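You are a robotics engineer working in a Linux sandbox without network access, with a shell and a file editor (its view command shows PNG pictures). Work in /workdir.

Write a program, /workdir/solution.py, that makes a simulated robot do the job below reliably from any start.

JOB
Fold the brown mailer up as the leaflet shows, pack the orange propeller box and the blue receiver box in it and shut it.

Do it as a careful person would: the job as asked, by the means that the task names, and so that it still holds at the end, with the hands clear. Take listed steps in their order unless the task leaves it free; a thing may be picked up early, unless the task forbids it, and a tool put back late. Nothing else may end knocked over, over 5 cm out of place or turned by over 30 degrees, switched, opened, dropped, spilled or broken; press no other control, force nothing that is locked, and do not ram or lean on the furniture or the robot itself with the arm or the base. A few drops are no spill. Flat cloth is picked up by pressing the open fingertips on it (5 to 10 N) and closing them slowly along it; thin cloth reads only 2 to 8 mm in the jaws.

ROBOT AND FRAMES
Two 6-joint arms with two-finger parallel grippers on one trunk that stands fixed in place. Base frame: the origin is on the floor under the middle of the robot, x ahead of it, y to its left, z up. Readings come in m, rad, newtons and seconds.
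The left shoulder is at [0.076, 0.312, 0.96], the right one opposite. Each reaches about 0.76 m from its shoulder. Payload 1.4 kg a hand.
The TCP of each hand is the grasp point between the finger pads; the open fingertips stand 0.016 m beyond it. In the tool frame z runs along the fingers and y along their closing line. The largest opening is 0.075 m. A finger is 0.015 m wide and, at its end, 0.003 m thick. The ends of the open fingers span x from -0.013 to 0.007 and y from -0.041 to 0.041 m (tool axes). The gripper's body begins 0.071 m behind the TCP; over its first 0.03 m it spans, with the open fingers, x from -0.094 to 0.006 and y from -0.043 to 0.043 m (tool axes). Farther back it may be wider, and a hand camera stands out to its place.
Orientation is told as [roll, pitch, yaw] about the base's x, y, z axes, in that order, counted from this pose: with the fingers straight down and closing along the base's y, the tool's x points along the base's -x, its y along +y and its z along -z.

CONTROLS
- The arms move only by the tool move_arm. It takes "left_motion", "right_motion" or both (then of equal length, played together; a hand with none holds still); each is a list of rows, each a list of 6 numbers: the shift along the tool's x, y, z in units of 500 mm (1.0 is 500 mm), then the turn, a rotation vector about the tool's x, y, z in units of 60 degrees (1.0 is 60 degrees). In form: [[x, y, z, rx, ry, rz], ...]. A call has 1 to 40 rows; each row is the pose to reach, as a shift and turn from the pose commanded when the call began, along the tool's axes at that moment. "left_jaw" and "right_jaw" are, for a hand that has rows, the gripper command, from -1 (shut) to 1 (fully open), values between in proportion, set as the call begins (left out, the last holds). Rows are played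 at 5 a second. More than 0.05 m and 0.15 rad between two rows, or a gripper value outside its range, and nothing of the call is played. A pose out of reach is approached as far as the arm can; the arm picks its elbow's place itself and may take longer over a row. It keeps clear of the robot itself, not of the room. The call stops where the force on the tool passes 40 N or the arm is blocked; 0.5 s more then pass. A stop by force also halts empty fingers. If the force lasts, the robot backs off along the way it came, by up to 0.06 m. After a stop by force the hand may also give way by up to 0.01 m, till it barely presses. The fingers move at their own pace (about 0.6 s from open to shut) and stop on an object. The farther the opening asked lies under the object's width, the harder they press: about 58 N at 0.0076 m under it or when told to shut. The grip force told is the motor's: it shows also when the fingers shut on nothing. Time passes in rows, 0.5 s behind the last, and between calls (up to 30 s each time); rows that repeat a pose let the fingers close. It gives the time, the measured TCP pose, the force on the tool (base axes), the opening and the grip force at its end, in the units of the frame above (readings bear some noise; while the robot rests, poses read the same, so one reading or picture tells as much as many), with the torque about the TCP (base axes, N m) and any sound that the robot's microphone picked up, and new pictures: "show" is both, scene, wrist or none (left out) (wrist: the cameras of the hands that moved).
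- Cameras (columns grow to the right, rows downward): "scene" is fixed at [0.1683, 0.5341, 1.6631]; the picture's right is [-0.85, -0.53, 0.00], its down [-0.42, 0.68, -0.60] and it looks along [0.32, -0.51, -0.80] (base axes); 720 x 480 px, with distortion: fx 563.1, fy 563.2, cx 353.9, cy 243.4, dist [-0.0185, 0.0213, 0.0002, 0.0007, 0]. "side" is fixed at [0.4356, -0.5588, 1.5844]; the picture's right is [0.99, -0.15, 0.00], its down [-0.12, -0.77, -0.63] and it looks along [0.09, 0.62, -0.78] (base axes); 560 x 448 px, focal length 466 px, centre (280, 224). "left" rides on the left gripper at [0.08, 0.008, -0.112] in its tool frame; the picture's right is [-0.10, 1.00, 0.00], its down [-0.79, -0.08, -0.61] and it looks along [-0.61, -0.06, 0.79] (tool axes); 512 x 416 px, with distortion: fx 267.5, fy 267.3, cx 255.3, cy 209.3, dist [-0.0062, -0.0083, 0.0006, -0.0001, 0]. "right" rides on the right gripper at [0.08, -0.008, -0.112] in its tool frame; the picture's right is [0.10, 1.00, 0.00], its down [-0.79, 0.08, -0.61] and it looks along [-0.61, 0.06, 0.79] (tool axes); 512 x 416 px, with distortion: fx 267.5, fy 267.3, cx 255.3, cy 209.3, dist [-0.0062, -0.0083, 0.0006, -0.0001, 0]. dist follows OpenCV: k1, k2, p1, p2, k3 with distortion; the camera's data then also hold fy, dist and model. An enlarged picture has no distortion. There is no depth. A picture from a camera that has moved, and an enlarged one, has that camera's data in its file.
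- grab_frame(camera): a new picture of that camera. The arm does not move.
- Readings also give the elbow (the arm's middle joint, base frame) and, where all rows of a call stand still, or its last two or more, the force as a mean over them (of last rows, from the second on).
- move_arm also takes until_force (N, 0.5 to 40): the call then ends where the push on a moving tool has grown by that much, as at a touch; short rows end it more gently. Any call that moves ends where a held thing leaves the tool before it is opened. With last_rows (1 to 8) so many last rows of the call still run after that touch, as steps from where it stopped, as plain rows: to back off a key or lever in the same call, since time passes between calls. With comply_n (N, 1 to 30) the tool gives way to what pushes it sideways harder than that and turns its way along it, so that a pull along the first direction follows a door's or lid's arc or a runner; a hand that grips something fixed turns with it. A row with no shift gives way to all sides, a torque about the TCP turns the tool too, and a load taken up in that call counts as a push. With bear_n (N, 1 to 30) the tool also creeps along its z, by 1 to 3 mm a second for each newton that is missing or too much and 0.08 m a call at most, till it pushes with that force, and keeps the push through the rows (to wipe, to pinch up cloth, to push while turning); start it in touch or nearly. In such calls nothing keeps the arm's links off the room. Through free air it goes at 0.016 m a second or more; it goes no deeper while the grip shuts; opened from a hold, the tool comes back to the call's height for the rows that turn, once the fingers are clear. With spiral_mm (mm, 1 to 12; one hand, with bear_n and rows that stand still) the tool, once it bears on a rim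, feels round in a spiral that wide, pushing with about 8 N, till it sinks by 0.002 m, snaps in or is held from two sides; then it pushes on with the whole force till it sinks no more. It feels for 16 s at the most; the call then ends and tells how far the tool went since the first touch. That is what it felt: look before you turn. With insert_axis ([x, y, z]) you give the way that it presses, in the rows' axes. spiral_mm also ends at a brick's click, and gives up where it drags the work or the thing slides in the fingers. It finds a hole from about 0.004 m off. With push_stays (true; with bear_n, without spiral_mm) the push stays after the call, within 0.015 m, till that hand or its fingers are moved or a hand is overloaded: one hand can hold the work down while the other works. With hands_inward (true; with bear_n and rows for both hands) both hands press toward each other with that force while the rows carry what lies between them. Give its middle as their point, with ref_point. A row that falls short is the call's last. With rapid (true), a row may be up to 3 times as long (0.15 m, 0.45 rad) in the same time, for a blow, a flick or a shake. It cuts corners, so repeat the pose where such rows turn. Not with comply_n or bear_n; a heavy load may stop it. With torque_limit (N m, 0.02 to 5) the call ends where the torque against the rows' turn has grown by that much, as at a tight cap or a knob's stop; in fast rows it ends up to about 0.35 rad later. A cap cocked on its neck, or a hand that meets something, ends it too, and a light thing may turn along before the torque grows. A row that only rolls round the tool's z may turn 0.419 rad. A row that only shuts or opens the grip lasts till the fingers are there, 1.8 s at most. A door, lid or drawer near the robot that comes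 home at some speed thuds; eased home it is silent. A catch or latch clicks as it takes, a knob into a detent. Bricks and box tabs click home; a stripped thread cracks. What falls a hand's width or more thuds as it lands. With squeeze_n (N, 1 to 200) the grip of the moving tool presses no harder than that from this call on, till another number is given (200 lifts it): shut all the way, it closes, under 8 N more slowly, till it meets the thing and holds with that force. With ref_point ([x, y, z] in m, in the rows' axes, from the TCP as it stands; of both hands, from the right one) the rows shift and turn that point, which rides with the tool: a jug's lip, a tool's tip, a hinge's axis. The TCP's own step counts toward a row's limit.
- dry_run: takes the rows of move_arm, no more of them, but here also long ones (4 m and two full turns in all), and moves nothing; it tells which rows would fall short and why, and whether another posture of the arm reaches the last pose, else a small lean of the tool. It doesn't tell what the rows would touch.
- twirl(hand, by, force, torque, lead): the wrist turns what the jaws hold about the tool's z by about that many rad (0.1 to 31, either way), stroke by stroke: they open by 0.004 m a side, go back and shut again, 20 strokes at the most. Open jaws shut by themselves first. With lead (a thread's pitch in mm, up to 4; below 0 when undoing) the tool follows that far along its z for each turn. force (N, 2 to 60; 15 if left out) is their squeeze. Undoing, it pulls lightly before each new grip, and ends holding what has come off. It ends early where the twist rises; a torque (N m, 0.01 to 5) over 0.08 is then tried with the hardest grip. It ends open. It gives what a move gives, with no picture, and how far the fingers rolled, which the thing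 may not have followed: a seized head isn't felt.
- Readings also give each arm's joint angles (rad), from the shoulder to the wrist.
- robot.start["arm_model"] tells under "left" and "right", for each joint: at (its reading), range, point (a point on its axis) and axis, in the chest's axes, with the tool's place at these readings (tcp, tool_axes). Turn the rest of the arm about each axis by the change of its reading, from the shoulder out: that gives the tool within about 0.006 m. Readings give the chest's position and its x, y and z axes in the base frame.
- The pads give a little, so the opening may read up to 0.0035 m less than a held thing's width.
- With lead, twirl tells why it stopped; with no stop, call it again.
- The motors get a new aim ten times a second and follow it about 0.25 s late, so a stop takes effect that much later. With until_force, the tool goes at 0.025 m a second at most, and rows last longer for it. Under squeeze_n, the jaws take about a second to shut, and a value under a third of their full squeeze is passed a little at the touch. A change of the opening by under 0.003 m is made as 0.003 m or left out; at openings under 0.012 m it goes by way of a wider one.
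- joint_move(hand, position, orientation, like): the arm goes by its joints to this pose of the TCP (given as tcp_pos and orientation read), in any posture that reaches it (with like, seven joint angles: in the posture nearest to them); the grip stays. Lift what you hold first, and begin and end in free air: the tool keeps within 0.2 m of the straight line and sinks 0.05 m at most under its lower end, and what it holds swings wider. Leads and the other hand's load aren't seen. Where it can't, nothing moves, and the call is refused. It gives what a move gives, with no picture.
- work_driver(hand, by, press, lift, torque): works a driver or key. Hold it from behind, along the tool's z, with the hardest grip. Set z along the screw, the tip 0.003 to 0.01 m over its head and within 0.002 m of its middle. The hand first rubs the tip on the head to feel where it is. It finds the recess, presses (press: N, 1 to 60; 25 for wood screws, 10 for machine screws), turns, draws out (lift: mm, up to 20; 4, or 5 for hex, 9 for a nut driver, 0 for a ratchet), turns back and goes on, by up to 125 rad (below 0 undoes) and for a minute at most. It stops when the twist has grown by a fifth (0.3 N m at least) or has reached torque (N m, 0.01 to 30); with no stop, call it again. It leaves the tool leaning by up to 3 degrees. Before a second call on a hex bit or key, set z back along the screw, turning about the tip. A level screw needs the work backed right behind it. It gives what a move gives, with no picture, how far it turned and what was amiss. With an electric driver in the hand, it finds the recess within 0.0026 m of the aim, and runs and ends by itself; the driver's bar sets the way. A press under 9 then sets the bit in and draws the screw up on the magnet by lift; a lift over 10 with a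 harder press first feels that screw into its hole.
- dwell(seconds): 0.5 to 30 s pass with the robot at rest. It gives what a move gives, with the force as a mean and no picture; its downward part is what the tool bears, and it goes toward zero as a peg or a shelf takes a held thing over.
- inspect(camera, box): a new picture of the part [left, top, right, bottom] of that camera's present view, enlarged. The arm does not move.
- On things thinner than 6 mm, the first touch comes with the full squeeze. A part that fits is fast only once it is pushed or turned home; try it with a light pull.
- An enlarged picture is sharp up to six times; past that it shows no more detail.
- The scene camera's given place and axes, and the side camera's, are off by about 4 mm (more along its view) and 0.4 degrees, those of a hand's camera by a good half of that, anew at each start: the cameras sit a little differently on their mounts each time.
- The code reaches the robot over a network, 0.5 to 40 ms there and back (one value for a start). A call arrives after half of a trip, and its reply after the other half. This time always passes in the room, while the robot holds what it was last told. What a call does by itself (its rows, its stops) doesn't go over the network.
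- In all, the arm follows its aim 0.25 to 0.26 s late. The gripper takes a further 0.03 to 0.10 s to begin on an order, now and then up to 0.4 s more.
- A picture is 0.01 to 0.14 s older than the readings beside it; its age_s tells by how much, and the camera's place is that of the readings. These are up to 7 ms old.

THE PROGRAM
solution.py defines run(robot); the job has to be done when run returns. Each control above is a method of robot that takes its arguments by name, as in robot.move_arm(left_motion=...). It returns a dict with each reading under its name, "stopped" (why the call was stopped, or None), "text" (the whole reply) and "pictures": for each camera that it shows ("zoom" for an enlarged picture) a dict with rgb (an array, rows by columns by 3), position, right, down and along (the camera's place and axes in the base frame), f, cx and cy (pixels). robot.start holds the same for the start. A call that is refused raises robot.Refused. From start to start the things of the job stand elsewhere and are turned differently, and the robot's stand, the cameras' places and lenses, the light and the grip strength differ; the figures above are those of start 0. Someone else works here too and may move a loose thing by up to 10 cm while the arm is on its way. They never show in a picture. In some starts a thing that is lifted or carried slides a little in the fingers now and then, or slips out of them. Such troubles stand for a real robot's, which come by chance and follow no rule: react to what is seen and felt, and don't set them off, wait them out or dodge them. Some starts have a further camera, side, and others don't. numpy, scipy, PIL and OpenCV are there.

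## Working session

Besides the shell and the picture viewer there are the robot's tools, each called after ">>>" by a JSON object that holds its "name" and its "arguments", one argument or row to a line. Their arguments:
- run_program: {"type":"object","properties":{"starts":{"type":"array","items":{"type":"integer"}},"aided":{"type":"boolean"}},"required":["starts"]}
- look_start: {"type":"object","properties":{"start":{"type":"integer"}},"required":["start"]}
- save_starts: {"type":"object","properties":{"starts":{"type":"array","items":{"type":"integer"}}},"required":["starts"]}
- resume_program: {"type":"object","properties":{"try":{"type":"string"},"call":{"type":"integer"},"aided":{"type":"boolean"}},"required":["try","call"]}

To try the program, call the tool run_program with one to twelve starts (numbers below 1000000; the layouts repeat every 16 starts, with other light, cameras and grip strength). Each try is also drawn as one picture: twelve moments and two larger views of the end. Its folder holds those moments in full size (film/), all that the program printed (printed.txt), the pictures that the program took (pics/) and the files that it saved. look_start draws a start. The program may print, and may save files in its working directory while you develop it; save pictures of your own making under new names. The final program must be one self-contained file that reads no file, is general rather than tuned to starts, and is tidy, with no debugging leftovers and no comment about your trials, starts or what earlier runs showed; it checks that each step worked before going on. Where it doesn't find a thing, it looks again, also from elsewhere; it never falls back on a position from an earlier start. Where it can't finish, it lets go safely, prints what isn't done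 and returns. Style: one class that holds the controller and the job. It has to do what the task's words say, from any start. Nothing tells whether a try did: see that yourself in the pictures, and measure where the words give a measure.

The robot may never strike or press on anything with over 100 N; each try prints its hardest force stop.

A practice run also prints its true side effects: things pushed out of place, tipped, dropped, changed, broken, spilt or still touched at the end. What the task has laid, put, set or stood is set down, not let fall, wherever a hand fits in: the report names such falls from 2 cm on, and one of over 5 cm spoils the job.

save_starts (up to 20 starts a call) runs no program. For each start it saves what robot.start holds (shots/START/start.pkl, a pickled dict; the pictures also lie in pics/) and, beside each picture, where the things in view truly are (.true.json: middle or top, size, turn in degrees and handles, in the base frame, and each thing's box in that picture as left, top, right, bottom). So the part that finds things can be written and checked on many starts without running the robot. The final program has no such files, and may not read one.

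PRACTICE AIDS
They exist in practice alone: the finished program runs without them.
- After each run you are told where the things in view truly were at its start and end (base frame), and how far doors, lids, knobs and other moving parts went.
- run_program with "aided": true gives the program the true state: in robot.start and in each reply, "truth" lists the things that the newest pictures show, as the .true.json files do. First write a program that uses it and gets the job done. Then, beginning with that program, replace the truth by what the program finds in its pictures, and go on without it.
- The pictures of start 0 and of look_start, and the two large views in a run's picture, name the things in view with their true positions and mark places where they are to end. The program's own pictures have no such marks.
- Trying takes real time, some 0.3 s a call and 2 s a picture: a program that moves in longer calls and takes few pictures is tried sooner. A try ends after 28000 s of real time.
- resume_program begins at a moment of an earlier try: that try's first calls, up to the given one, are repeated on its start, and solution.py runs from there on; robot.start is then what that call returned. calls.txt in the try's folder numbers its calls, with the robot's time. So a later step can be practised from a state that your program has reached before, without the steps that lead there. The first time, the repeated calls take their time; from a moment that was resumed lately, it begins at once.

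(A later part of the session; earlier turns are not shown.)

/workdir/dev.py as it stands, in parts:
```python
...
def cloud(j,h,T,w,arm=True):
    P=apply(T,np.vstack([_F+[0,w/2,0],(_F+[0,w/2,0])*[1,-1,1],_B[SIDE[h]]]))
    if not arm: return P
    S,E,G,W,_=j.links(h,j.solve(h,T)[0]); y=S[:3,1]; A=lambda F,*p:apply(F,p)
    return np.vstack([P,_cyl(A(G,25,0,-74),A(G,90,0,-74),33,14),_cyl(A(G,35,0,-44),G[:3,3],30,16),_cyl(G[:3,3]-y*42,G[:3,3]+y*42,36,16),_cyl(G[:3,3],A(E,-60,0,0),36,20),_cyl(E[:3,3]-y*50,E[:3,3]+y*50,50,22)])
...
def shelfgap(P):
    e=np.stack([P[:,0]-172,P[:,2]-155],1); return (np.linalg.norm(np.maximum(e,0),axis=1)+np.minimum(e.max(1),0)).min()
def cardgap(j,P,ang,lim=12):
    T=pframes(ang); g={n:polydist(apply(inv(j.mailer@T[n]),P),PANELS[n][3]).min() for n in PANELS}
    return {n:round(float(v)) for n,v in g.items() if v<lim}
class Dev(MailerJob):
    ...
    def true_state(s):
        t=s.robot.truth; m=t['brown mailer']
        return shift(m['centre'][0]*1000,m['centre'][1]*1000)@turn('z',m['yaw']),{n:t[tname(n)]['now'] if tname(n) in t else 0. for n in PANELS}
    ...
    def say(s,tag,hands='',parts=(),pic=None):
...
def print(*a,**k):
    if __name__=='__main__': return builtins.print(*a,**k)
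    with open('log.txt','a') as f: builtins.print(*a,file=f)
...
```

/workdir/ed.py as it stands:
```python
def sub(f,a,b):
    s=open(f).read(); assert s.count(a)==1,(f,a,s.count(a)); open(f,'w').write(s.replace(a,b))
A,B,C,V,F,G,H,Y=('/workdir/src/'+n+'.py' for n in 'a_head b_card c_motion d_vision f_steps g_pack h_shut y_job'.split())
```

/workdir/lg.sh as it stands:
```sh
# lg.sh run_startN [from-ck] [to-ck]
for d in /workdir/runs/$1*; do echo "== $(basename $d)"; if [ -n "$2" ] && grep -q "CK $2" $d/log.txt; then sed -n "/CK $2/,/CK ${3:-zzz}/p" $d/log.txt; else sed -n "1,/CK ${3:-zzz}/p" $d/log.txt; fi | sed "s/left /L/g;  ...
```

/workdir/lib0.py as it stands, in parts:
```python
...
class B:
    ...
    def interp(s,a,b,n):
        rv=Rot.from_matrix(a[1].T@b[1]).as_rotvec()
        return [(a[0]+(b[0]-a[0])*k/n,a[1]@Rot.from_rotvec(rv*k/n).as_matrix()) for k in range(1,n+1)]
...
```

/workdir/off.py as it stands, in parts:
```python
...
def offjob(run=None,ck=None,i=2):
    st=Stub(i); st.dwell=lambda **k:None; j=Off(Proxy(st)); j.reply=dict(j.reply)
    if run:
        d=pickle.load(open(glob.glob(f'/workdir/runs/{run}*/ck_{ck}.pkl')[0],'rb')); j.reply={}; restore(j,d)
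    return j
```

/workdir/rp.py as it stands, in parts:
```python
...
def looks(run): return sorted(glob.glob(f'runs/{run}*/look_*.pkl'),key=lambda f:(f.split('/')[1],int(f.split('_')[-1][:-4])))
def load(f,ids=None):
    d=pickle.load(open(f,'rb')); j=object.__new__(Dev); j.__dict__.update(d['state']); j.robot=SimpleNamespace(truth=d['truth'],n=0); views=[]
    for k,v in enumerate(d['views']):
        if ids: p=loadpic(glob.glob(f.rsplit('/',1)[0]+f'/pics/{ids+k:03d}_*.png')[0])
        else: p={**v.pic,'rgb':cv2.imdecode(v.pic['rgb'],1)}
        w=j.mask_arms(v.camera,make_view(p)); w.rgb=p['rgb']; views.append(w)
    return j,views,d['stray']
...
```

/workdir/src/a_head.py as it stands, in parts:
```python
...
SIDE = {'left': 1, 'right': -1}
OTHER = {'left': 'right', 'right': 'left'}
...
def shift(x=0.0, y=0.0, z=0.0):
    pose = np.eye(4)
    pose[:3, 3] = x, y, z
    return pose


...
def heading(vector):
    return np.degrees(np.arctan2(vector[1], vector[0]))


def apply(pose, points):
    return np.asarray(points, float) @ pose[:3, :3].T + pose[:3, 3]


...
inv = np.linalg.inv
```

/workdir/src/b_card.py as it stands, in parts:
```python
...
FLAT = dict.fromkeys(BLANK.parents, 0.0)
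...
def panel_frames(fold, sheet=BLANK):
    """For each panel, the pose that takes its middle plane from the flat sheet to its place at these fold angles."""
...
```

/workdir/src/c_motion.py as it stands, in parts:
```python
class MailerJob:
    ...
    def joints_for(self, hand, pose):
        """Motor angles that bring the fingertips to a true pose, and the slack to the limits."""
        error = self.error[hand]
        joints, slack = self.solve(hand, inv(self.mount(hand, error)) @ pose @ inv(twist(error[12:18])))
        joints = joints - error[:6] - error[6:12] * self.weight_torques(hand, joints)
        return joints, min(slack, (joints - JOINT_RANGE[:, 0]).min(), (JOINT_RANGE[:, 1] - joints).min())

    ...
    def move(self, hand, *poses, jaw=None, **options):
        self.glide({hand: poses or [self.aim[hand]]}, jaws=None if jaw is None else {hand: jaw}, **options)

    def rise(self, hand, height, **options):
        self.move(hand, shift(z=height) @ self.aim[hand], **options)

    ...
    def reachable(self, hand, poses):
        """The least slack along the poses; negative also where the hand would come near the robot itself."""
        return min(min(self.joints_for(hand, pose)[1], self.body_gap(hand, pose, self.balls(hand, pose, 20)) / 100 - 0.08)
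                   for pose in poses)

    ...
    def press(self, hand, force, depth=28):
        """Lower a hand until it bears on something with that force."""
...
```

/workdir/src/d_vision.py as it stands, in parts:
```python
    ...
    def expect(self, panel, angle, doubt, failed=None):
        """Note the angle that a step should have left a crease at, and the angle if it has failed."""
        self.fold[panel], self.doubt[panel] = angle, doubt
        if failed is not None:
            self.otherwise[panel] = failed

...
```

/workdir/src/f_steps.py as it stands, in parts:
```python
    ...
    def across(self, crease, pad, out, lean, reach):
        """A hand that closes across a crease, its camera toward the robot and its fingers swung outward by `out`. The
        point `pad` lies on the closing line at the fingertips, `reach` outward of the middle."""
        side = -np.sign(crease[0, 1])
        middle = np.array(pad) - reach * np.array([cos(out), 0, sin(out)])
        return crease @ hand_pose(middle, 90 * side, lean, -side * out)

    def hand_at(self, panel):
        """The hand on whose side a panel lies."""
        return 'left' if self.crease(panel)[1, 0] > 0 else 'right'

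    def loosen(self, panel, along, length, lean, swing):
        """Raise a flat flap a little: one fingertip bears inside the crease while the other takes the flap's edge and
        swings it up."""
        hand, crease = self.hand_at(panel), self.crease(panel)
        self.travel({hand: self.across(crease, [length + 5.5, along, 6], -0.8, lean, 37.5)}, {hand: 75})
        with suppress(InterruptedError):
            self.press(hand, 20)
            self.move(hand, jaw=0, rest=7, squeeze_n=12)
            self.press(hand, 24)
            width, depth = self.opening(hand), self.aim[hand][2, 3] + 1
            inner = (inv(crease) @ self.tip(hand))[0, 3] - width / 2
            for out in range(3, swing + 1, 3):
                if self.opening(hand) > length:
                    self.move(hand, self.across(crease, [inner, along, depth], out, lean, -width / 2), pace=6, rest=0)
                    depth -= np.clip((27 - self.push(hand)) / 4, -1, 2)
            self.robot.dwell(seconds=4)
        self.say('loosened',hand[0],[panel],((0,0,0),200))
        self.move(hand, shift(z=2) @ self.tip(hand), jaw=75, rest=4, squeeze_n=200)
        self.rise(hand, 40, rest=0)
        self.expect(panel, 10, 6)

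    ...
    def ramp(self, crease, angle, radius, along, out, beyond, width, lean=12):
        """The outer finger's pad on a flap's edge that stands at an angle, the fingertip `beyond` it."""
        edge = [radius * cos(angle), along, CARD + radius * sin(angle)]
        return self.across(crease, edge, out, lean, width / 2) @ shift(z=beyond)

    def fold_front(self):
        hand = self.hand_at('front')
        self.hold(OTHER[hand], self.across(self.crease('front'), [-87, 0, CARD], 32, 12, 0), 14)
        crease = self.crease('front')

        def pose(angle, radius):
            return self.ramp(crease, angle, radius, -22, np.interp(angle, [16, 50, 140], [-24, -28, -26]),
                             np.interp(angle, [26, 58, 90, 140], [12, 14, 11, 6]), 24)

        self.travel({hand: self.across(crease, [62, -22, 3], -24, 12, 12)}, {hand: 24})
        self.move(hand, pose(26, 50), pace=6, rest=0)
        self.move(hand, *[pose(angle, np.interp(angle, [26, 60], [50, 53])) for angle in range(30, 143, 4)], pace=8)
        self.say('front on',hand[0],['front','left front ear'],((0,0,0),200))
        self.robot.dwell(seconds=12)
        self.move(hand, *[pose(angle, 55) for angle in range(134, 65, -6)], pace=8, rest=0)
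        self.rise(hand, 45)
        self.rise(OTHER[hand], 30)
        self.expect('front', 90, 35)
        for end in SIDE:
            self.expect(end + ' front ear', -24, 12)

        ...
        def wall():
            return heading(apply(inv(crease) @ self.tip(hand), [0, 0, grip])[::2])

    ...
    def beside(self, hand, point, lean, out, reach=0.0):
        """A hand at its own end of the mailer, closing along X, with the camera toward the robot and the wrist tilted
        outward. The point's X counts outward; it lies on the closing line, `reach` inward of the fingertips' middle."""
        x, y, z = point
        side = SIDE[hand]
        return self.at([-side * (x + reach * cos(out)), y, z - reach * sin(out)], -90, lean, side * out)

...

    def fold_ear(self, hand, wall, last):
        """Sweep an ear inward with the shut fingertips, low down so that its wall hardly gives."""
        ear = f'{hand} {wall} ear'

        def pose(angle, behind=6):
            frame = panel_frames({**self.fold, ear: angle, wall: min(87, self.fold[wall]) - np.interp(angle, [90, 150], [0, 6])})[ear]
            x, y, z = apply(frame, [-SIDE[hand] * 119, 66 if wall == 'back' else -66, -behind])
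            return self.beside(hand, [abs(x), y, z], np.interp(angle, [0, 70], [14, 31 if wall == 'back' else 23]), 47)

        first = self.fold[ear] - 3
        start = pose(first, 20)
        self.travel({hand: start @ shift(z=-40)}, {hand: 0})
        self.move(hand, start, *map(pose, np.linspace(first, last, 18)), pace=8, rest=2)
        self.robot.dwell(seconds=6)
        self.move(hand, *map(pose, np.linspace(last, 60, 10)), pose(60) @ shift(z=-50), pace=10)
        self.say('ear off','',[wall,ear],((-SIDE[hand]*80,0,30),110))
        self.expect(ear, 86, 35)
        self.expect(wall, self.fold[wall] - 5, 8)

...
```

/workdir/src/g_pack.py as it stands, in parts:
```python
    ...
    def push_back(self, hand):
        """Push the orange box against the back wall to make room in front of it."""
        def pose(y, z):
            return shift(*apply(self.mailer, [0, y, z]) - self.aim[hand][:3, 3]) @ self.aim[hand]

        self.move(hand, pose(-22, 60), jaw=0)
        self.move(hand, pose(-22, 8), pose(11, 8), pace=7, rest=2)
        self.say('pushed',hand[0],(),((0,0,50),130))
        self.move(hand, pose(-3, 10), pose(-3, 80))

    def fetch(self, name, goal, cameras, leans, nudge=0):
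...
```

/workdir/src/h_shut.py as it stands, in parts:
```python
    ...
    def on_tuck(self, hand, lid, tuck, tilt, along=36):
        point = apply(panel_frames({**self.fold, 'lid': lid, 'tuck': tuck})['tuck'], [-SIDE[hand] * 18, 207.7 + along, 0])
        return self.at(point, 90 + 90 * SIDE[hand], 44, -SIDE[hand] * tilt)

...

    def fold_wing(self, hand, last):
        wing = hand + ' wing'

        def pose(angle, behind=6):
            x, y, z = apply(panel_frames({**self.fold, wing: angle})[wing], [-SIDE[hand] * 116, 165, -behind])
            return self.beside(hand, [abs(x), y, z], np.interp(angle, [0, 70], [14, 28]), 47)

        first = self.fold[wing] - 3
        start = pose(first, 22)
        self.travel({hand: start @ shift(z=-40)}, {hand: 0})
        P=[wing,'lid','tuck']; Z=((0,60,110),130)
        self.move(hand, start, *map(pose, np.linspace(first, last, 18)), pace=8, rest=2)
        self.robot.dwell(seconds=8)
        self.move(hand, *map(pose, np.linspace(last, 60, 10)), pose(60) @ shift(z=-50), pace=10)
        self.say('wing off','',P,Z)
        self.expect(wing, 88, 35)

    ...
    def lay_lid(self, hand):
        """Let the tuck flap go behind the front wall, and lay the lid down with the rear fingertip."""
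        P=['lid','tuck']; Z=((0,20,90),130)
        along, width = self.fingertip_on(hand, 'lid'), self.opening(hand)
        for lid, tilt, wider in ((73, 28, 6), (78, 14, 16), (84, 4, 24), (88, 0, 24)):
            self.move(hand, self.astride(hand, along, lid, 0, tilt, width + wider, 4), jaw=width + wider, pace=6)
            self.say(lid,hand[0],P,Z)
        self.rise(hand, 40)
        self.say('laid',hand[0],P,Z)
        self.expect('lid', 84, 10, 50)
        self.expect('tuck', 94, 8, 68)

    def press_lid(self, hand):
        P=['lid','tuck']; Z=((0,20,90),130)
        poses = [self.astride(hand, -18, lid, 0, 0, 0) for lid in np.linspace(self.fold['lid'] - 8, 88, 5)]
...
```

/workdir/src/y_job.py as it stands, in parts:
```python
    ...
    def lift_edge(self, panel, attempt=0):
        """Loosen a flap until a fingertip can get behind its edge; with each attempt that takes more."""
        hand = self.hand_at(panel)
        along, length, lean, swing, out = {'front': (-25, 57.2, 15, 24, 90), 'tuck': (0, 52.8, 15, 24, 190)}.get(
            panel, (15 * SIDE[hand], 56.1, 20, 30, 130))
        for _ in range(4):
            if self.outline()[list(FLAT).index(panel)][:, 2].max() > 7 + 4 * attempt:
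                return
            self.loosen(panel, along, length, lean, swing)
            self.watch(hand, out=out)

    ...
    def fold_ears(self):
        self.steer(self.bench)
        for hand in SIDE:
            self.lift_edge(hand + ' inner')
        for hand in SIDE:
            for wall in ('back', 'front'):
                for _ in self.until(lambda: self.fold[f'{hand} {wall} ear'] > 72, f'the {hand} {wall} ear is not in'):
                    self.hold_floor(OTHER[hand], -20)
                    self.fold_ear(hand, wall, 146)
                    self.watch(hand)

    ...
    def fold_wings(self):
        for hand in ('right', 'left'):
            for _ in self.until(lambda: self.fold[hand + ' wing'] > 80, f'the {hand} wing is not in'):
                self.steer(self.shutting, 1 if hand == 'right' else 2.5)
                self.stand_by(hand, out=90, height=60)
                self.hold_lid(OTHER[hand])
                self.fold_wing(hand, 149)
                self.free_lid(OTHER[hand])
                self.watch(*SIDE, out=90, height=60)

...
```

```bash
cd /workdir; cat pics.py sh.py | head -40; ls runs/090_start51/pics | awk -F_ '{print $1}' | tail -5; ls runs/090_start51/pics | wc -l
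```

```text
import sys
from util import *
d=glob.glob(f'runs/{sys.argv[1]}*')[0]
sel=[glob.glob(f'{d}/pics/{int(n):03d}_*.png')[0] for n in sys.argv[4:]]
px=int(sys.argv[3])
ims=[Image.open(f).convert('RGB') for f in sel]; ims=[np.array(i.resize((px,int(px*i.height/i.width)),Image.LANCZOS)) for i in ims]
sheet(ims,int(sys.argv[2]),'v/a.png')
import sys
from util import *
d=sorted(glob.glob('runs/*'))[-1] if sys.argv[1]=='-' else glob.glob(f'runs/{sys.argv[1]}*')[0]
fs=sorted(glob.glob(d+'/pics/*'+(sys.argv[5] if len(sys.argv)>5 else '')+'*.png')); sel=[fs[i] for i in eval(sys.argv[2])] if sys.argv[2][0]=='[' else eval('fs['+sys.argv[2]+']'); print([os.path.basename(f) for f in sel])
px=int(sys.argv[4]) if len(sys.argv)>4 else 400
ims=[Image.open(f).convert('RGB') for f in sel]; ims=[np.array(i.resize((px,int(px*i.height/i.width)),Image.LANCZOS)) for i in ims]
sheet(ims,int(sys.argv[3]),'v/a.png')
970
971
971
972
972
718
```

```bash
cd /workdir; python - <<'E'
import glob,re
for d in sorted(glob.glob('runs/08[6-9]*')+glob.glob('runs/090*')):
    L=open(d+'/log.txt').read().split('\n')
    g=lambda k:[l for l in L if re.match(r'\d+ '+k,l)]
    if not g('swung'): continue
    w=[l.split('|')[1].strip().split(',')[0] for l in g('wing off')]
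    we=g('wedged')[0]; sw=g('swung')[0]
    print(d[5:],w,we.split('|')[1],sw.split('|')[1],' '.join(we.split()[3:8]),'->',' '.join(sw.split()[3:8]),sw.split('|')[2])
E
```

```text
086_start20 ['86', '87']  35,116   48,125  3,2,113 e 1,-3,2 F -1,0,1 -> 0,-8,97 e 2,-3,0 F -1,1,2  -1,3,-1,0
086_start21 ['83', '84']  28,116   44,123  3,4,112 e 2,-1,1 F -1,1,3 -> 0,-6,93 e 0,2,1 F -2,2,1  1,-1,0,0
086_start26 ['87', '88']  36,115   48,114  -1,-7,118 e -1,1,-2 F -1,2,1 -> 0,-19,107 e 0,0,-2 F 0,1,1  -1,1,0,0
086_start28 ['85', '86']  29,118   49,120  1,4,113 e 1,-1,-1 F 0,-1,2 -> 0,-13,93 e 0,-2,-2 F 0,1,2  -1,-2,0,0
086_start30 ['87', '88']  32,116   48,117  2,2,115 e 0,-3,3 F -1,0,2 -> 0,-13,99 e 0,-4,2 F 0,0,2  -3,1,0,0
088_start16 ['84', '86']  28,119   48,119  -1,3,113 e -2,-1,3 F 1,-1,3 -> -1,-11,94 e -1,-2,1 F 0,1,3  0,-3,0,0
088_start18 ['86', '85']  29,119   48,127  0,2,112 e 0,-2,1 F 1,-1,2 -> 1,-8,90 e 0,-1,-1 F -1,1,0  -1,3,0,0
088_start23 ['87', '87']  34,126   47,129  1,-2,113 e 0,0,-2 F -1,2,2 -> 1,-13,102 e 0,-1,0 F -1,1,2  -2,-1,0,0
088_start24 ['84', '83']  28,116   41,126  3,4,113 e -1,-2,3 F 0,1,3 -> -3,-5,94 e -3,3,2 F -1,1,2  0,2,0,0
088_start25 ['86', '88']  32,127   48,132  1,0,114 e 1,-1,2 F 0,0,2 -> 1,-10,95 e 2,0,1 F 0,0,2  -5,-1,0,0
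088_start29 ['85', '85']  30,113   49,117  2,-1,114 e 1,-4,3 F 1,-1,1 -> 2,-13,95 e 0,-2,-1 F -2,1,1  3,3,0,0
088_start31 ['85', '85']  33,116   48,118  4,2,114 e 1,-3,4 F 2,-4,2 -> 2,-11,99 e 1,-3,1 F -1,1,3  0,1,0,0
089_start36 ['86', '86']  28,119   47,119  1,1,114 e 1,-2,-1 F 0,1,3 -> 0,-13,95 e 1,-2,-1 F 0,1,2  -3,-2,0,0
089_start37 ['89', '87']  36,122   48,124  4,-2,113 e 0,-3,1 F 1,-1,1 -> 1,-11,100 e 0,-3,0 F -1,-1,3  0,-5,0,0
089_start38 ['86', '87']  36,121   49,121  4,0,111 e 0,-4,1 F -1,1,3 -> 1,-10,99 e 1,-5,0 F -1,0,1  1,1,0,0
089_start43 ['86', '89']  36,126   48,126  0,-2,110 e 0,-3,-2 F -1,1,1 -> 0,-10,99 e 1,-3,-3 F 0,0,3  1,0,0,0
089_start46 ['86', '85']  30,120   48,121  3,3,113 e -1,0,2 F -1,2,2 -> 3,-11,95 e 0,-1,1 F 0,1,1  0,5,0,0
089_start49 ['85', '87']  36,126   49,127  1,-1,110 e 1,-3,-1 F 2,-1,2 -> 1,-10,98 e 1,-4,-2 F 0,0,3  3,-3,0,0
089_start58 ['84', '86']  28,123   28,135  0,5,111 e 1,0,3 F 1,-1,3 -> -3,6,97 e -2,12,5 F 1,2,3  -4,2,0,0
090_start35 ['88', '89']  34,120   46,122  -1,-2,114 e -1,-5,2 F 1,-2,1 -> 0,-12,100 e 0,-5,1 F -1,1,1  2,-5,-1,0
090_start51 ['84', '86']  28,124   34,135  5,4,112 e 0,0,1 F 1,-3,2 -> 0,-2,93 e -1,5,3 F 0,0,1  -1,-9,1,0
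090_start52 ['87', '87']  36,125   47,126  0,-1,113 e 0,-3,1 F -1,1,4 -> 1,-11,102 e 1,-3,0 F 0,0,2  -1,-2,0,0
090_start55 ['86', '88']  36,118   47,120  3,-1,113 e 1,-4,2 F -1,2,4 -> 1,-11,101 e 1,-5,1 F -1,1,3  3,3,0,0
090_start56 ['84', '86']  29,115   48,118  4,2,114 e 0,-2,2 F -1,1,2 -> 1,-12,95 e 0,-2,0 F 1,-1,0  -4,2,0,0
090_start59 ['85', '88']  30,114   48,117  0,2,112 e 1,-4,3 F 0,-2,3 -> 2,-11,94 e 1,-4,1 F 0,0,2  -1,2,0,0
090_start60 ['87', '88']  35,122   46,122  1,-1,111 e 2,-3,0 F 1,-2,2 -> 0,-11,100 e 2,-4,0 F -1,1,2  -1,2,0,0
090_start62 ['87', '86']  30,122   48,122  0,2,113 e 0,-1,1 F 0,3,2 -> 0,-12,96 e 1,-2,1 F 0,1,2  0,0,0,0
```

```bash
cd /workdir; cat > t6.py <<'E'
exec(open('rp.py').read())
for run in ('090_start51','090_start62'):
  j=offjob(run,'pack'); j.mailer=j.shutting; j.fold.update(lid=-6,tuck=36)
  for hand in ('right','left'):
    wing=hand+' wing'; o=OTHER[hand]
    hold=j.on_tuck(o,-4,32,28)
    for last,lean,out,r in ((149,28,47,116),(156,28,47,116),(156,33,47,116),(156,33,52,116),(156,31,50,119)):
        f={**j.fold,wing:last}
        x,y,z=apply(panel_frames(f)[wing],[-SIDE[hand]*r,165,-6])
        T=j.beside(hand,[abs(x),y,z],lean,out)
        P=cloud(j,hand,T,0); Q=cloud(j,o,hold,2)
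        print(run[4:],hand,last,lean,out,r,'slack %.2f'%j.joints_for(hand,T)[1],'reach %.2f'%j.reachable(hand,[T]),'shelf %.0f'%shelfgap(P),'gap',round(cKDTree(P).query(Q)[0].min()),cardgap(j,P,f))
E
python t6.py; grep -h "wing off" runs/090*/log.txt | head -20
```

```text
start51 right 149 28 47 116 slack 0.75 reach 0.75 shelf 100 gap 89 {'right wing': 1}
start51 right 156 28 47 116 slack 0.77 reach 0.77 shelf 104 gap 87 {'lid': 9, 'tuck': 8, 'right wing': 0}
start51 right 156 33 47 116 slack 0.69 reach 0.69 shelf 97 gap 87 {'tuck': 12, 'right wing': 1}
start51 right 156 33 52 116 slack 0.65 reach 0.65 shelf 97 gap 89 {'right wing': 1}
start51 right 156 31 50 119 slack 0.69 reach 0.69 shelf 99 gap 86 {'tuck': 12, 'right wing': 1}
start51 left 149 28 47 116 slack 0.93 reach 0.93 shelf 113 gap 89 {'left wing': 1}
start51 left 156 28 47 116 slack 0.95 reach 0.95 shelf 116 gap 87 {'lid': 9, 'tuck': 8, 'left wing': 0}
start51 left 156 33 47 116 slack 0.86 reach 0.86 shelf 109 gap 87 {'tuck': 12, 'left wing': 1}
start51 left 156 33 52 116 slack 0.82 reach 0.82 shelf 109 gap 89 {'left wing': 1}
start51 left 156 31 50 119 slack 0.87 reach 0.87 shelf 110 gap 86 {'tuck': 12, 'left wing': 1}
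start62 right 149 28 47 116 slack 0.70 reach 0.70 shelf 100 gap 89 {'right wing': 1}
start62 right 156 28 47 116 slack 0.72 reach 0.72 shelf 104 gap 87 {'lid': 9, 'tuck': 8, 'right wing': 0}
start62 right 156 33 47 116 slack 0.63 reach 0.63 shelf 97 gap 87 {'tuck': 12, 'right wing': 1}
start62 right 156 33 52 116 slack 0.59 reach 0.59 shelf 97 gap 89 {'right wing': 1}
start62 right 156 31 50 119 slack 0.64 reach 0.64 shelf 99 gap 86 {'tuck': 12, 'right wing': 1}
start62 left 149 28 47 116 slack 0.98 reach 0.98 shelf 113 gap 89 {'left wing': 1}
start62 left 156 28 47 116 slack 1.00 reach 1.00 shelf 116 gap 87 {'lid': 9, 'tuck': 8, 'left wing': 0}
start62 left 156 33 47 116 slack 0.92 reach 0.92 shelf 109 gap 87 {'tuck': 12, 'left wing': 1}
start62 left 156 33 52 116 slack 0.88 reach 0.88 shelf 109 gap 89 {'left wing': 1}
start62 left 156 31 50 119 slack 0.93 reach 0.93 shelf 110 gap 86 {'tuck': 12, 'left wing': 1}
830 wing off | 88,-11,42 | 3,-5,0,0
862 wing off | 89,-12,44 | 2,-4,-1,0
640 wing off | 84,-13,44 | 0,-7,1,0
673 wing off | 86,-12,44 | -1,-7,0,0
681 wing off | 87,-12,44 | -1,-2,0,0
710 wing off | 87,-12,44 | -2,-1,-1,0
604 wing off | 86,-11,42 | 3,3,0,0
636 wing off | 88,-12,44 | 2,4,-1,0
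712 wing off | 84,-12,43 | -5,1,0,0
742 wing off | 86,-10,42 | -5,2,-1,0
655 wing off | 85,-11,42 | -2,2,1,0
686 wing off | 88,-10,42 | -2,2,0,0
625 wing off | 87,-12,44 | 0,1,0,0
665 wing off | 88,-12,44 | -1,2,0,0
685 wing off | 87,-11,43 | 1,0,0,0
717 wing off | 86,-13,44 | 0,1,0,0
```

```bash
cd /workdir; sed -n '/CK fold_tuck/,$p' runs/089_start58/log.txt | cut -c1-110; sed -n '/CK fold_tuck/,$p' runs/086_start26/log.txt | cut -c1-110 | head -8; ls runs/090_start51/pics | tail -150 | grep png | tr '\n' ' '; sed -n 860,890p runs/090_start51/calls.txt | tr '\n' ';'
```

```text
CK fold_tuck 778 t 1342.1
{'blue': ('-2,-12,2', 180), 'orange': ('-3,30,2', 0)}
798 bow r 1,-1,118 e 1,-4,2 F 1,-2,2 w 60 | 28,94 | -4,3,0,0
800 look ec 0.37 [ 4.4 -2.4] 0 
804 look ec 0.36 [ 4.4 -2.4] 0 
804 along 36
809 wedged r 0,5,111 e 1,0,3 F 1,-1,3 w 40 | 28,123 | -3,1,-1,0
815 swung r -3,6,97 e -2,12,5 F 1,2,3 w 40 | 28,135 | -4,2,0,0
819 swung r -3,-3,62 e -2,10,16 F 1,-2,11 w 39 | 66,137 | -4,2,0,0
823 73 r -2,-9,69 e -2,4,4 F -2,0,1 w 44 | 62,132 | -4,1,0,0
825 78 r -2,-16,68 e -2,5,4 F 2,-2,2 w 54 | 65,116 | -4,0,1,0
827 84 r -2,-21,67 e -2,7,3 F 1,0,2 w 64 | 72,103 | -4,1,1,0
829 88 r -2,-22,66 e -2,6,3 F 0,0,2 w 64 | 77,100 | -4,0,1,0
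831 laid r 1,-28,103 e 1,0,0 F 2,-3,0 w 64 | 43,85 | -4,-5,0,0
835 moved 6,-10,-2 ['work_through', 'shut', 'watch']
856 bow r 0,-10,98 e 0,-2,1 F 1,-1,0 w 60 | 46,92 | -5,3,0,0
858 look ec 0.42 [ 2.  -2.5] 0 {'left wing': -7}
858 along 27
863 wedged r 1,-11,100 e -1,1,4 F 2,-3,7 w 36 | 49,114 | -2,3,0,0
867 look ec 0.49 [ 4.4 -2.1] 0 {'left wing': -9}
870 swung r 0,-13,100 e 0,-1,2 F 1,-2,2 w 34 | 53,114 | -4,2,0,0
872 look ec 0.49 [ 4.3 -2.1] 0 {'left wing': -7}
874 swung r 0,-23,77 e 0,-3,1 F -1,0,2 w 34 | 72,114 | -4,2,0,0
878 73 r 0,-27,70 e 0,-2,0 F -1,1,-1 w 40 | 73,102 | -5,4,1,0
880 78 r -1,-31,70 e -1,1,1 F -1,1,0 w 50 | 74,102 | -5,4,1,0
882 84 r -1,-36,68 e -1,3,2 F 1,-1,0 w 58 | 78,100 | -5,4,1,0
884 88 r -1,-37,65 e -1,2,1 F 1,-1,1 w 58 | 83,96 | -5,4,1,0
886 laid r 1,-38,103 e 1,1,-1 F 0,0,-1 w 58 | 83,96 | -5,4,1,0
898 pressed r 0,-32,55 e 0,-1,5 F 1,-1,10 w 0 | 91,88 | -5,2,0,0
901 off r 0,-31,90 e 0,0,0 F -1,1,0 w 0 | 91,88 | -5,2,0,0
CK shut 905 t 1509.7
{'front': 89, 'back': 91, 'lid': 91, 'tuck': 88, 'Lfront ear': 89, 'Lback ear': 90, 'Louter': 90, 'Ltop': 92, 
CK fold_tuck 737 t 1249.2
{'blue': ('1,-20,2', -179), 'orange': ('-2,30,2', 0)}
759 bow r 1,-3,115 e 1,-7,-1 F 1,-2,0 w 60 | 36,93 | -1,1,-1,0
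762 look eci 0.38 [ 1.  -0.7] 0 {'tuck': 23}
762 along 28
767 wedged r -1,-7,118 e -1,1,-2 F -1,2,1 w 31 | 36,115 | -1,1,0,0
774 swung r 0,-19,107 e 0,0,-2 F 0,1,1 w 31 | 48,114 | -1,1,0,0
779 swung r 1,-32,77 e 1,-1,-2 F -2,1,1 w 31 | 71,111 | -1,1,0,0
812_zoom.png 814_zoom.png 816_zoom.png 818_zoom.png 820_left.png 821_right.png 822_zoom.png 823_zoom.png 824_left.png 825_right.png 826_zoom.png 827_zoom.png 828_left.png 829_right.png 830_zoom.png 831_zoom.png 849_right.png 850_zoom.png 853_zoom.png 854_left.png 855_zoom.png 860_zoom.png 863_left.png 864_zoom.png 865_zoom.png 867_zoom.png 868_left.png 869_zoom.png 870_zoom.png 872_zoom.png 873_left.png 874_zoom.png 876_zoom.png 878_zoom.png 880_zoom.png 882_zoom.png 884_zoom.png 886_left.png 887_right.png 888_zoom.png 889_zoom.png 911_right.png 912_zoom.png 915_zoom.png 916_left.png 917_zoom.png 922_zoom.png 925_left.png 926_zoom.png 927_zoom.png 929_zoom.png 930_left.png 931_zoom.png 932_zoom.png 934_zoom.png 935_left.png 936_zoom.png 937_left.png 938_zoom.png 939_left.png 940_zoom.png 946_left.png 947_right.png 948_zoom.png 949_zoom.png 951_left.png 952_right.png 953_zoom.png 954_zoom.png 964_zoom.png 967_zoom.png 969_left.png 970_right.png 971_zoom.png 972_zoom.png 860 1390.7 s move_arm;861 1396.4 s move_arm;862 1396.5 s inspect;863 1396.5 s grab_frame;864 1396.5 s inspect;865 1398.9 s move_arm;866 1399.9 s move_arm;867 1401.3 s move_arm;868 1402.2 s move_arm;869 1402.3 s inspect;870 1404.4 s move_arm;871 1407.2 s move_arm;872 1407.2 s grab_frame;873 1407.3 s inspect;874 1407.3 s inspect;875 1411.7 s move_arm;876 1411.7 s inspect;877 1411.8 s grab_frame;878 1411.8 s inspect;879 1411.9 s inspect;880 1416.7 s move_arm;881 1416.7 s inspect;882 1416.7 s grab_frame;883 1416.8 s inspect;884 1418.4 s grab_frame;885 1418.4 s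 inspect;886 1421.6 s grab_frame;887 1421.7 s inspect;888 1426.3 s move_arm;889 1428.2 s move_arm;890 1429.6 s move_arm;
```

```bash
cd /workdir; python pics.py 090_start51 3 460 922 930 934 796 803 807 2>&1 | tail -2 || ls runs/090_start51/pics | grep -E "^(79|80)"
```

```text
         ~~~~~~~~~~~~~~~~~~~~~~~~~~~~~~~~~~~~~~~~~^^^
IndexError: list index out of range
```

View /workdir/v/a.png

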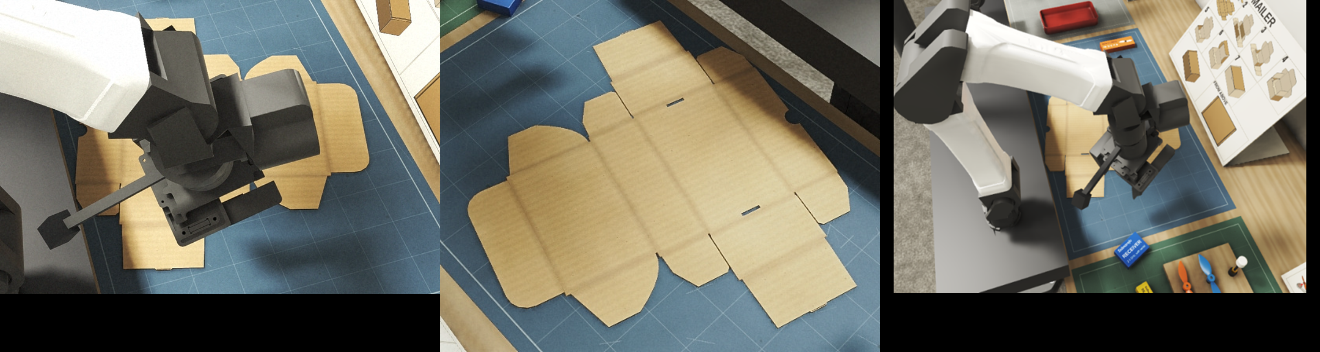

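```bash
cd /workdir; ls runs/090_start51/pics | grep -E "^(79|80).*png" | tr '\n' ' '; python pics.py 090_start51 3 440 922 925 929 930 934 935
```

```text
794_zoom.png 797_left.png 798_zoom.png 799_zoom.png 801_zoom.png 802_left.png 803_zoom.png 805_zoom.png 806_left.png 807_zoom.png 808_zoom.png 
```

View /workdir/v/a.png

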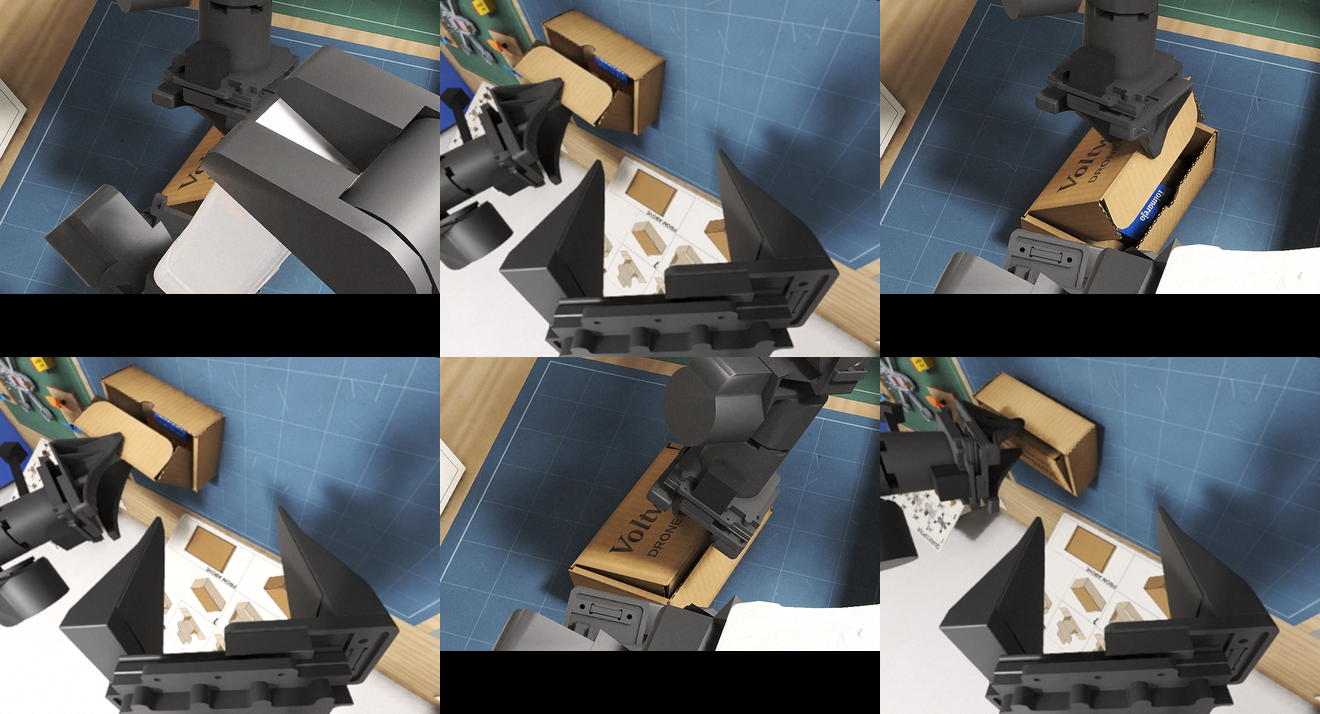

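```bash
cd /workdir; python - <<'E'
exec(open('rp.py').read())
for run,n0 in (('090_start51',670),('089_start58',740)):
  for f in looks(run):
    n=int(f.split('_')[-1][:-4])
    if n<n0: continue
    d=pickle.load(open(f,'rb')); j=object.__new__(Dev); j.__dict__.update(d['state']); j.robot=SimpleNamespace(truth=d['truth'])
    t=j.true_state()[1]; print(run[4:],n,[round(t[k],1) for k in ('lid','tuck','left wing','right wing','back','front')],[round(j.fold[k]) for k in ('left wing','right wing')])
E
```

```text
start51 680 [-12.4, 23.8, 86.1, 84.3, 90.2, 89.9] [88, 83]
start51 701 [-12.1, 43.5, 86.0, 84.3, 90.2, 89.9] [87, 84]
start51 712 [-22.5, 54.2, 86.0, 84.3, 90.0, 89.9] [86, 83]
start51 733 [-22.5, 54.2, 86.0, 84.3, 90.0, 90.8] [86, 84]
start51 738 [28.4, 97.8, 86.0, 84.4, 90.5, 91.3] [87, 84]
start51 748 [23.5, 126.8, 86.0, 84.4, 91.1, 90.7] [87, 81]
start51 752 [33.8, 134.8, 86.5, 86.4, 91.3, 90.7] [88, 84]
start51 757 [66.2, 136.4, 88.4, 88.4, 91.1, 90.9] [89, 86]
start51 772 [33.3, 80.8, 86.3, 86.2, 91.2, 90.0] [90, 86]
start51 780 [33.3, 80.8, 86.3, 86.2, 91.2, 90.0] [90, 86]
start51 798 [32.9, 80.8, 86.2, 86.1, 90.9, 91.2] [89, 87]
start51 803 [37.0, 101.4, 87.0, 86.9, 90.6, 91.3] [89, 86]
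start51 813 [38.5, 127.4, 87.3, 87.3, 91.2, 90.8] [89, 83]
start51 818 [47.0, 127.1, 87.9, 87.9, 91.2, 90.7] [90, 86]
start51 822 [70.0, 126.9, 88.5, 88.5, 91.2, 90.7] [91, 88]
start51 837 [44.9, 80.8, 87.8, 87.8, 91.2, 89.7] [91, 87]
start51 859 [38.1, 80.6, 88.4, 87.3, 90.9, 91.3] [91, 89]
start51 864 [47.7, 95.6, 97.2, 87.8, 89.9, 91.3] [91, 87]
start51 874 [45.4, 114.5, 98.2, 87.8, 90.5, 90.8] [91, 86]
start51 879 [47.1, 114.5, 98.2, 87.8, 90.4, 90.7] [92, 88]
start51 883 [82.5, 114.4, 98.2, 88.7, 89.2, 91.3] [94, 87]
start51 887 [82.6, 114.5, 98.2, 88.7, 89.2, 91.3] [94, 87]
start51 896 [71.2, 102.9, 88.5, 88.5, 89.7, 90.9] [94, 87]
start51 901 [71.2, 102.9, 88.5, 88.5, 89.7, 90.9] [108, 93]
start51 918 [91.5, 88.1, 89.0, 89.0, 90.9, 89.5] [108, 92]
start58 740 [-11.0, 42.7, 0.1, 83.5, 90.1, 90.1] [1, 83]
start58 751 [-10.5, 23.2, 85.8, 83.4, 90.1, 90.1] [88, 82]
start58 768 [-11.4, 43.2, 85.7, 83.4, 90.0, 90.1] [87, 82]
start58 778 [-21.9, 54.5, 85.7, 83.4, 89.9, 90.1] [87, 82]
start58 795 [-21.0, 54.4, 85.7, 83.4, 89.9, 88.9] [86, 82]
start58 800 [28.1, 93.9, 85.7, 83.4, 90.4, 88.9] [87, 84]
start58 804 [28.1, 94.0, 85.7, 83.4, 90.4, 88.9] [87, 84]
start58 813 [28.1, 122.5, 85.7, 83.6, 90.5, 89.3] [87, 86]
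start58 817 [28.5, 135.3, 85.7, 84.4, 90.8, 89.3] [86, 85]
start58 821 [66.2, 136.9, 88.3, 88.3, 90.0, 91.3] [87, 85]
start58 835 [37.0, 80.7, 87.0, 87.1, 91.2, 89.9] [89, 86]
start58 853 [36.8, 80.9, 86.9, 87.0, 91.0, 91.3] [89, 88]
start58 858 [46.2, 92.4, 96.0, 87.8, 90.3, 91.3] [89, 88]
start58 867 [49.3, 114.2, 100.2, 87.9, 90.0, 90.9] [89, 87]
start58 872 [53.3, 114.2, 100.1, 88.0, 90.1, 90.7] [91, 88]
start58 876 [71.5, 113.9, 88.5, 88.5, 90.1, 90.7] [93, 88]
start58 890 [82.8, 96.2, 88.8, 88.8, 91.1, 89.9] [93, 89]
start58 905 [91.3, 88.3, 89.0, 89.0, 91.1, 89.4] [94, 89]
```

```bash
cd /workdir; sh lg.sh 090_start56 roll_sides fold_wings;  grep -h "down blue\|pushed" runs/090*/log.txt | cut -c1-100
```

```text
== 090_start56
CK roll_sides 595 t 1021.3
600 look eii 0.44 [ 5.1 -2.8] -1 {Linner: 5}
600 packed orange 0,0,0
605 box orange 62.21 0.56 [-1.  -0.1] 0
608 box orange 132.46 0.39 [-2.2 -2.1] 0
610 at orange l -285,-114,7 e 1,-1,1 F -1,0,2 w 75 box 2,3,-2 tilt 0
612 gripped orange l -285,-114,7 e 1,-1,1 F 0,0,0 w 37 box 1,1,-3 tilt 0
614 over orange l 2,6,80 e 2,0,1 F -1,-2,1 w 36 box 4,2,-1 tilt 0
616 down orange l 1,6,11 e 1,0,4 F 0,1,4 w 36 box 4,2,-2 tilt 0
621 pushed l 1,11,10 e 1,0,2 F -1,-2,1 w 0
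626 moved 0,12,3 [<lambda>, packed, watch]
626 look eii 0.42 [ 3.7 -2.2] 0 {tuck: 7, Linner: 5}
626 packed orange 117,91,9
630 look eii 0.45 [ 2.7 -2.5] 0 {tuck: 5, Linner: 5}
630 packed blue 0,0,0
635 box blue 85.29 0.44 [-1.  -4.1] -1
638 box blue 107.72 0.31 [-3.7 -7.5] 0
640 at blue r 334,-132,8 e 2,-2,2 F 0,1,0 w 75 box 6,11,-2 tilt 0
642 gripped blue r 335,-131,9 e 2,-2,3 F -1,0,0 w 64 box 5,7,-3 tilt 0
STOP 643 stopped in row 16 (Rhand): the held thing Lthe tool; the commanded pose is now the measured one
645 over blue r 0,-20,81 e 0,0,2 F 2,-2,0 w 0 box 68,-250,52 tilt 0
646 down blue r 0,-20,81 e 0,0,2 F 2,-2,0 w 0 box 68,-250,52 tilt 0
652 look eii 0.43 [ 3.7 -3. ] 0 {Linner: 5}
652 packed blue 0,0,0
657 box blue 98.51 0.51 [-2.2 -2.5] 1
660 box blue 113.67 0.31 [-2.7 -4.5] 0
662 at blue r 261,-64,7 e 0,0,1 F 0,-1,1 w 74 box -3,9,0 tilt 0
664 gripped blue r 262,-64,7 e 0,0,1 F -1,-1,3 w 64 box -2,5,-1 tilt 0
666 over blue r 0,-20,80 e 0,0,1 F 1,-2,0 w 64 box -1,5,-2 tilt 0
669 down blue r 1,-20,13 e 1,-18,5 F -1,-9,20 w 64 box -2,7,-6 tilt 20
675 look eii 0.42 [ 3.8 -2.8] 0 {Linner: 5}
675 packed blue 69,65,74
CK pack 675 t 1148.4
{blue: (-1,-23,2, 180), orange: (5,22,2, 170)}
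685 look ei 0.45 [ 3.9 -1.3] 0 {Linner: 5}
690 pinched l -18,47,193 e 0,0,0 F -1,2,1 w 1 | -1,7 | -4,1,0,0
692 stood l -19,42,188 e -1,1,2 F 1,1,2 w 1 | -4,32 | -4,1,0,1
704 borne l -17,50,184 e 1,9,10 F -1,-1,5 w 1 | -11,43 | -3,1,0,0
707 look ici 0.39 [ 4.5 -1.3] 0 {Linner: 5}
712 wing off | 84,-12,43 | -5,1,0,0
718 look eii 0.39 [ 5.6 -1.5] 0 {Linner: 5}
723 pinched r 18,61,189 e 0,0,-1 F 1,0,0 w 1 | -10,24 | -6,3,0,0
725 stood r 18,42,187 e 0,1,1 F 0,1,1 w 1 | -3,31 | -6,3,0,0
735 borne r 17,51,184 e -1,10,10 F 1,1,4 w 1 | -10,41 | -6,3,0,0
737 look ei 0.45 [ 4.  -2.5] 1 {Linner: 5}
742 wing off | 86,-10,42 | -5,2,-1,0
748 look eii 0.42 [ 5.3 -1.2] 0 {Linner: 5}
CK fold_wings 748 t 1287.4
758 pushed l -1,12,9 e -1,1,1 F -1,-3,0 w 0
786 down blue r -1,-2,9 e -1,0,1 F 1,-2,0 w 64 box 1,-2,-6 tilt 1
567 pushed l 0,10,9 e 0,-1,1 F -1,-2,0 w 0
595 down blue r 0,-3,8 e 0,-1,1 F 1,-1,0 w 64 box 7,1,-6 tilt 0
99 down blue r 141,299,8 e 0,0,3 F 1,1,7 w 64 box 1,1,-1 tilt 0
608 pushed l 1,11,9 e 1,0,1 F -1,-1,0 w 0
636 down blue r 1,-3,7 e 1,-1,0 F 0,-3,0 w 64 box 0,2,-4 tilt 0
536 pushed l -1,11,9 e -1,0,1 F -1,-2,0 w 0
562 down blue r 0,-3,8 e 0,-1,1 F 0,-1,0 w 64 box -4,-1,-2 tilt 0
621 pushed l 1,11,10 e 1,0,2 F -1,-2,1 w 0
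646 down blue r 0,-20,81 e 0,0,2 F 2,-2,0 w 0 box 68,-250,52 tilt 0
669 down blue r 1,-20,13 e 1,-18,5 F -1,-9,20 w 64 box -2,7,-6 tilt 20
588 pushed l 0,10,9 e 0,-1,1 F -1,-2,1 w 0
614 down blue r 0,-4,9 e 0,-2,1 F 1,-1,0 w 64 box -2,2,-5 tilt 0
552 pushed l 0,12,8 e 0,1,0 F -1,-1,0 w 0
580 down blue r 2,-3,7 e 2,-1,-1 F 2,-2,0 w 64 box -2,1,-4 tilt 1
110 down blue r 197,132,7 e -1,-1,2 F 0,-1,0 w 44 box 2,1,-5 tilt 0
611 pushed l 0,11,9 e 0,0,1 F -1,-3,0 w 0
640 down blue r -1,-4,8 e -1,-2,1 F 1,-2,1 w 64 box -1,0,-1 tilt 0
```

```bash
cd /workdir; python - <<'E'
from ed import *
sub(H,'''    def fold_wing(self, hand, last):
        wing = hand + ' wing'
''','''    def fold_wing(self, hand):
        """Sweep a wing so far in that it springs back no farther than square, or it would land on the side wall."""
        wing, last = hand + ' wing', 157
''')
sub(H,"np.interp(angle, [0, 70], [14, 28]), 47)","np.interp(angle, [0, 70, 150], [14, 28, 32]), 48)")
sub(Y,"self.fold_wing(hand, 149)","self.fold_wing(hand)")
sub(Y,"self.fold[hand + ' wing'] > 80","self.fold[hand + ' wing'] > 82")
sub(F,'''    def fold_ear(self, hand, wall, last):
        """Sweep an ear inward with the shut fingertips, low down so that its wall hardly gives."""
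        ear = f'{hand} {wall} ear'
''','''    def fold_ear(self, hand, wall):
        """Sweep an ear inward with the shut fingertips, low down so that its wall hardly gives."""
        ear, last = f'{hand} {wall} ear', 146
''')
sub(Y,"self.fold_ear(hand, wall, 146)","self.fold_ear(hand, wall)")
sub(H,'''            self.say(lid,hand[0],P,Z)
        self.rise(hand, 40)
        self.say('laid',hand[0],P,Z)
        self.expect('lid', 84, 10, 50)
        self.expect('tuck', 94, 8, 68)
''','''            self.say(lid,hand[0],P,Z)
        self.press(hand, 8, 14)
        self.say('flush',hand[0],P,Z)
        self.rise(hand, 45)
        self.say('laid',hand[0],P,Z)
        self.expect('lid', 87, 10, 50)
        self.expect('tuck', 92, 8, 68)
''')
sub(F,'''    def loosen(self, panel, along, length, lean, swing):
        """Raise a flat flap a little: one fingertip bears inside the crease while the other takes the flap's edge and
        swings it up."""
        hand, crease = self.hand_at(panel), self.crease(panel)
''','''    def loosen(self, panel, ahead, length, lean, swing):
        """Raise a flat flap a little, so far `ahead` of its middle: one fingertip bears inside the crease while the other
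        takes the flap's edge and swings it up."""
        hand, crease = self.hand_at(panel), self.crease(panel)
        along = ahead * np.sign(crease[0, 1])
''')
sub(Y,'''        along, length, lean, swing, out = {'front': (-25, 57.2, 15, 24, 90), 'tuck': (0, 52.8, 15, 24, 190)}.get(
            panel, (15 * SIDE[hand], 56.1, 20, 30, 130))
''','''        *manner, out = {'front': (25, 57.2, 15, 24, 90), 'tuck': (0, 52.8, 15, 24, 190)}.get(panel, (-15, 56.1, 20, 30, 130))
''')
sub(Y,"self.loosen(panel, along, length, lean, swing)","self.loosen(panel, *manner)")
sub(F,'''        crease = self.crease('front')

        def pose(angle, radius):
            return self.ramp(crease, angle, radius, -22, np.interp''','''        crease = self.crease('front')
        along = 22 * np.sign(crease[0, 1])

        def pose(angle, radius):
            return self.ramp(crease, angle, radius, along, np.interp''')
sub(F,"self.across(crease, [62, -22, 3], -24, 12, 12)","self.across(crease, [62, along, 3], -24, 12, 12)")
sub(G,'''        """Push the orange box against the back wall to make room in front of it."""''','''        """Make room in front of the orange box: spread the fingers between it and the front wall, then push it home."""''')
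sub(G,'''        self.move(hand, pose(-22, 8), pose(11, 8), pace=7, rest=2)
        self.say('pushed',hand[0],(),((0,0,50),130))
        self.move(hand, pose(-3, 10), pose(-3, 80))
''','''        self.move(hand, pose(-22, 8), pose(-13, 8), pace=7, rest=2)
        self.move(hand, jaw=36, rest=3)
        self.say('spread orange',hand[0],['front'],((0,0,50),130))
        self.move(hand, pose(-7, 8), pace=3, rest=2)
        self.say('pushed orange',hand[0],['front'],((0,0,50),130))
        self.move(hand, pose(-10, 10), pose(-10, 80), jaw=12)
''')
E
cat > t6.py <<'E'
exec(open('rp.py').read())
for run in ('090_start35','090_start62','090_start55','090_start56'):
  j=offjob(run,'clear_way'); print(run,j.crosswise[:2,3],heading(j.crosswise[:,0]))
  for dx in (-15,15):
    j.mailer=shift(dx)@j.crosswise; j.fold=dict(FLAT); j.robot.dwell=lambda **k:None; j.look=lambda *a,**k:None
    j.loosen('front',25,57.2,15,24); j.fold_front()
    j.mailer=j.bench
    for h in SIDE: j.loosen(h+' inner',-15,56.1,20,30); print(h,(inv(j.mailer)@j.aim[h])[:3,3],end=' ')
  print()
E
python t6.py
```

```text
090_start35 [350. -32.] 0.0
left [-171.6  -15.    48.5] right [171.6 -15.   48.5] left [-171.6  -15.    48.5] right [171.6 -15.   48.5] 
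090_start62 [415. -14.] 180.0
left [-171.6  -15.    48.5] right [171.6 -15.   48.5] left [-171.6  -15.    48.5] right [171.6 -15.   48.5] 
090_start55 [350.  38.] 180.0
left [-171.6  -15.    48.5] right [171.6 -15.   48.5] left [-171.6  -15.    48.5] right [171.6 -15.   48.5] 
090_start56 [352. -14.] 180.0
left [-171.6  -15.    48.5] right [171.6 -15.   48.5] left [-171.6  -15.    48.5] right [171.6 -15.   48.5] 
```

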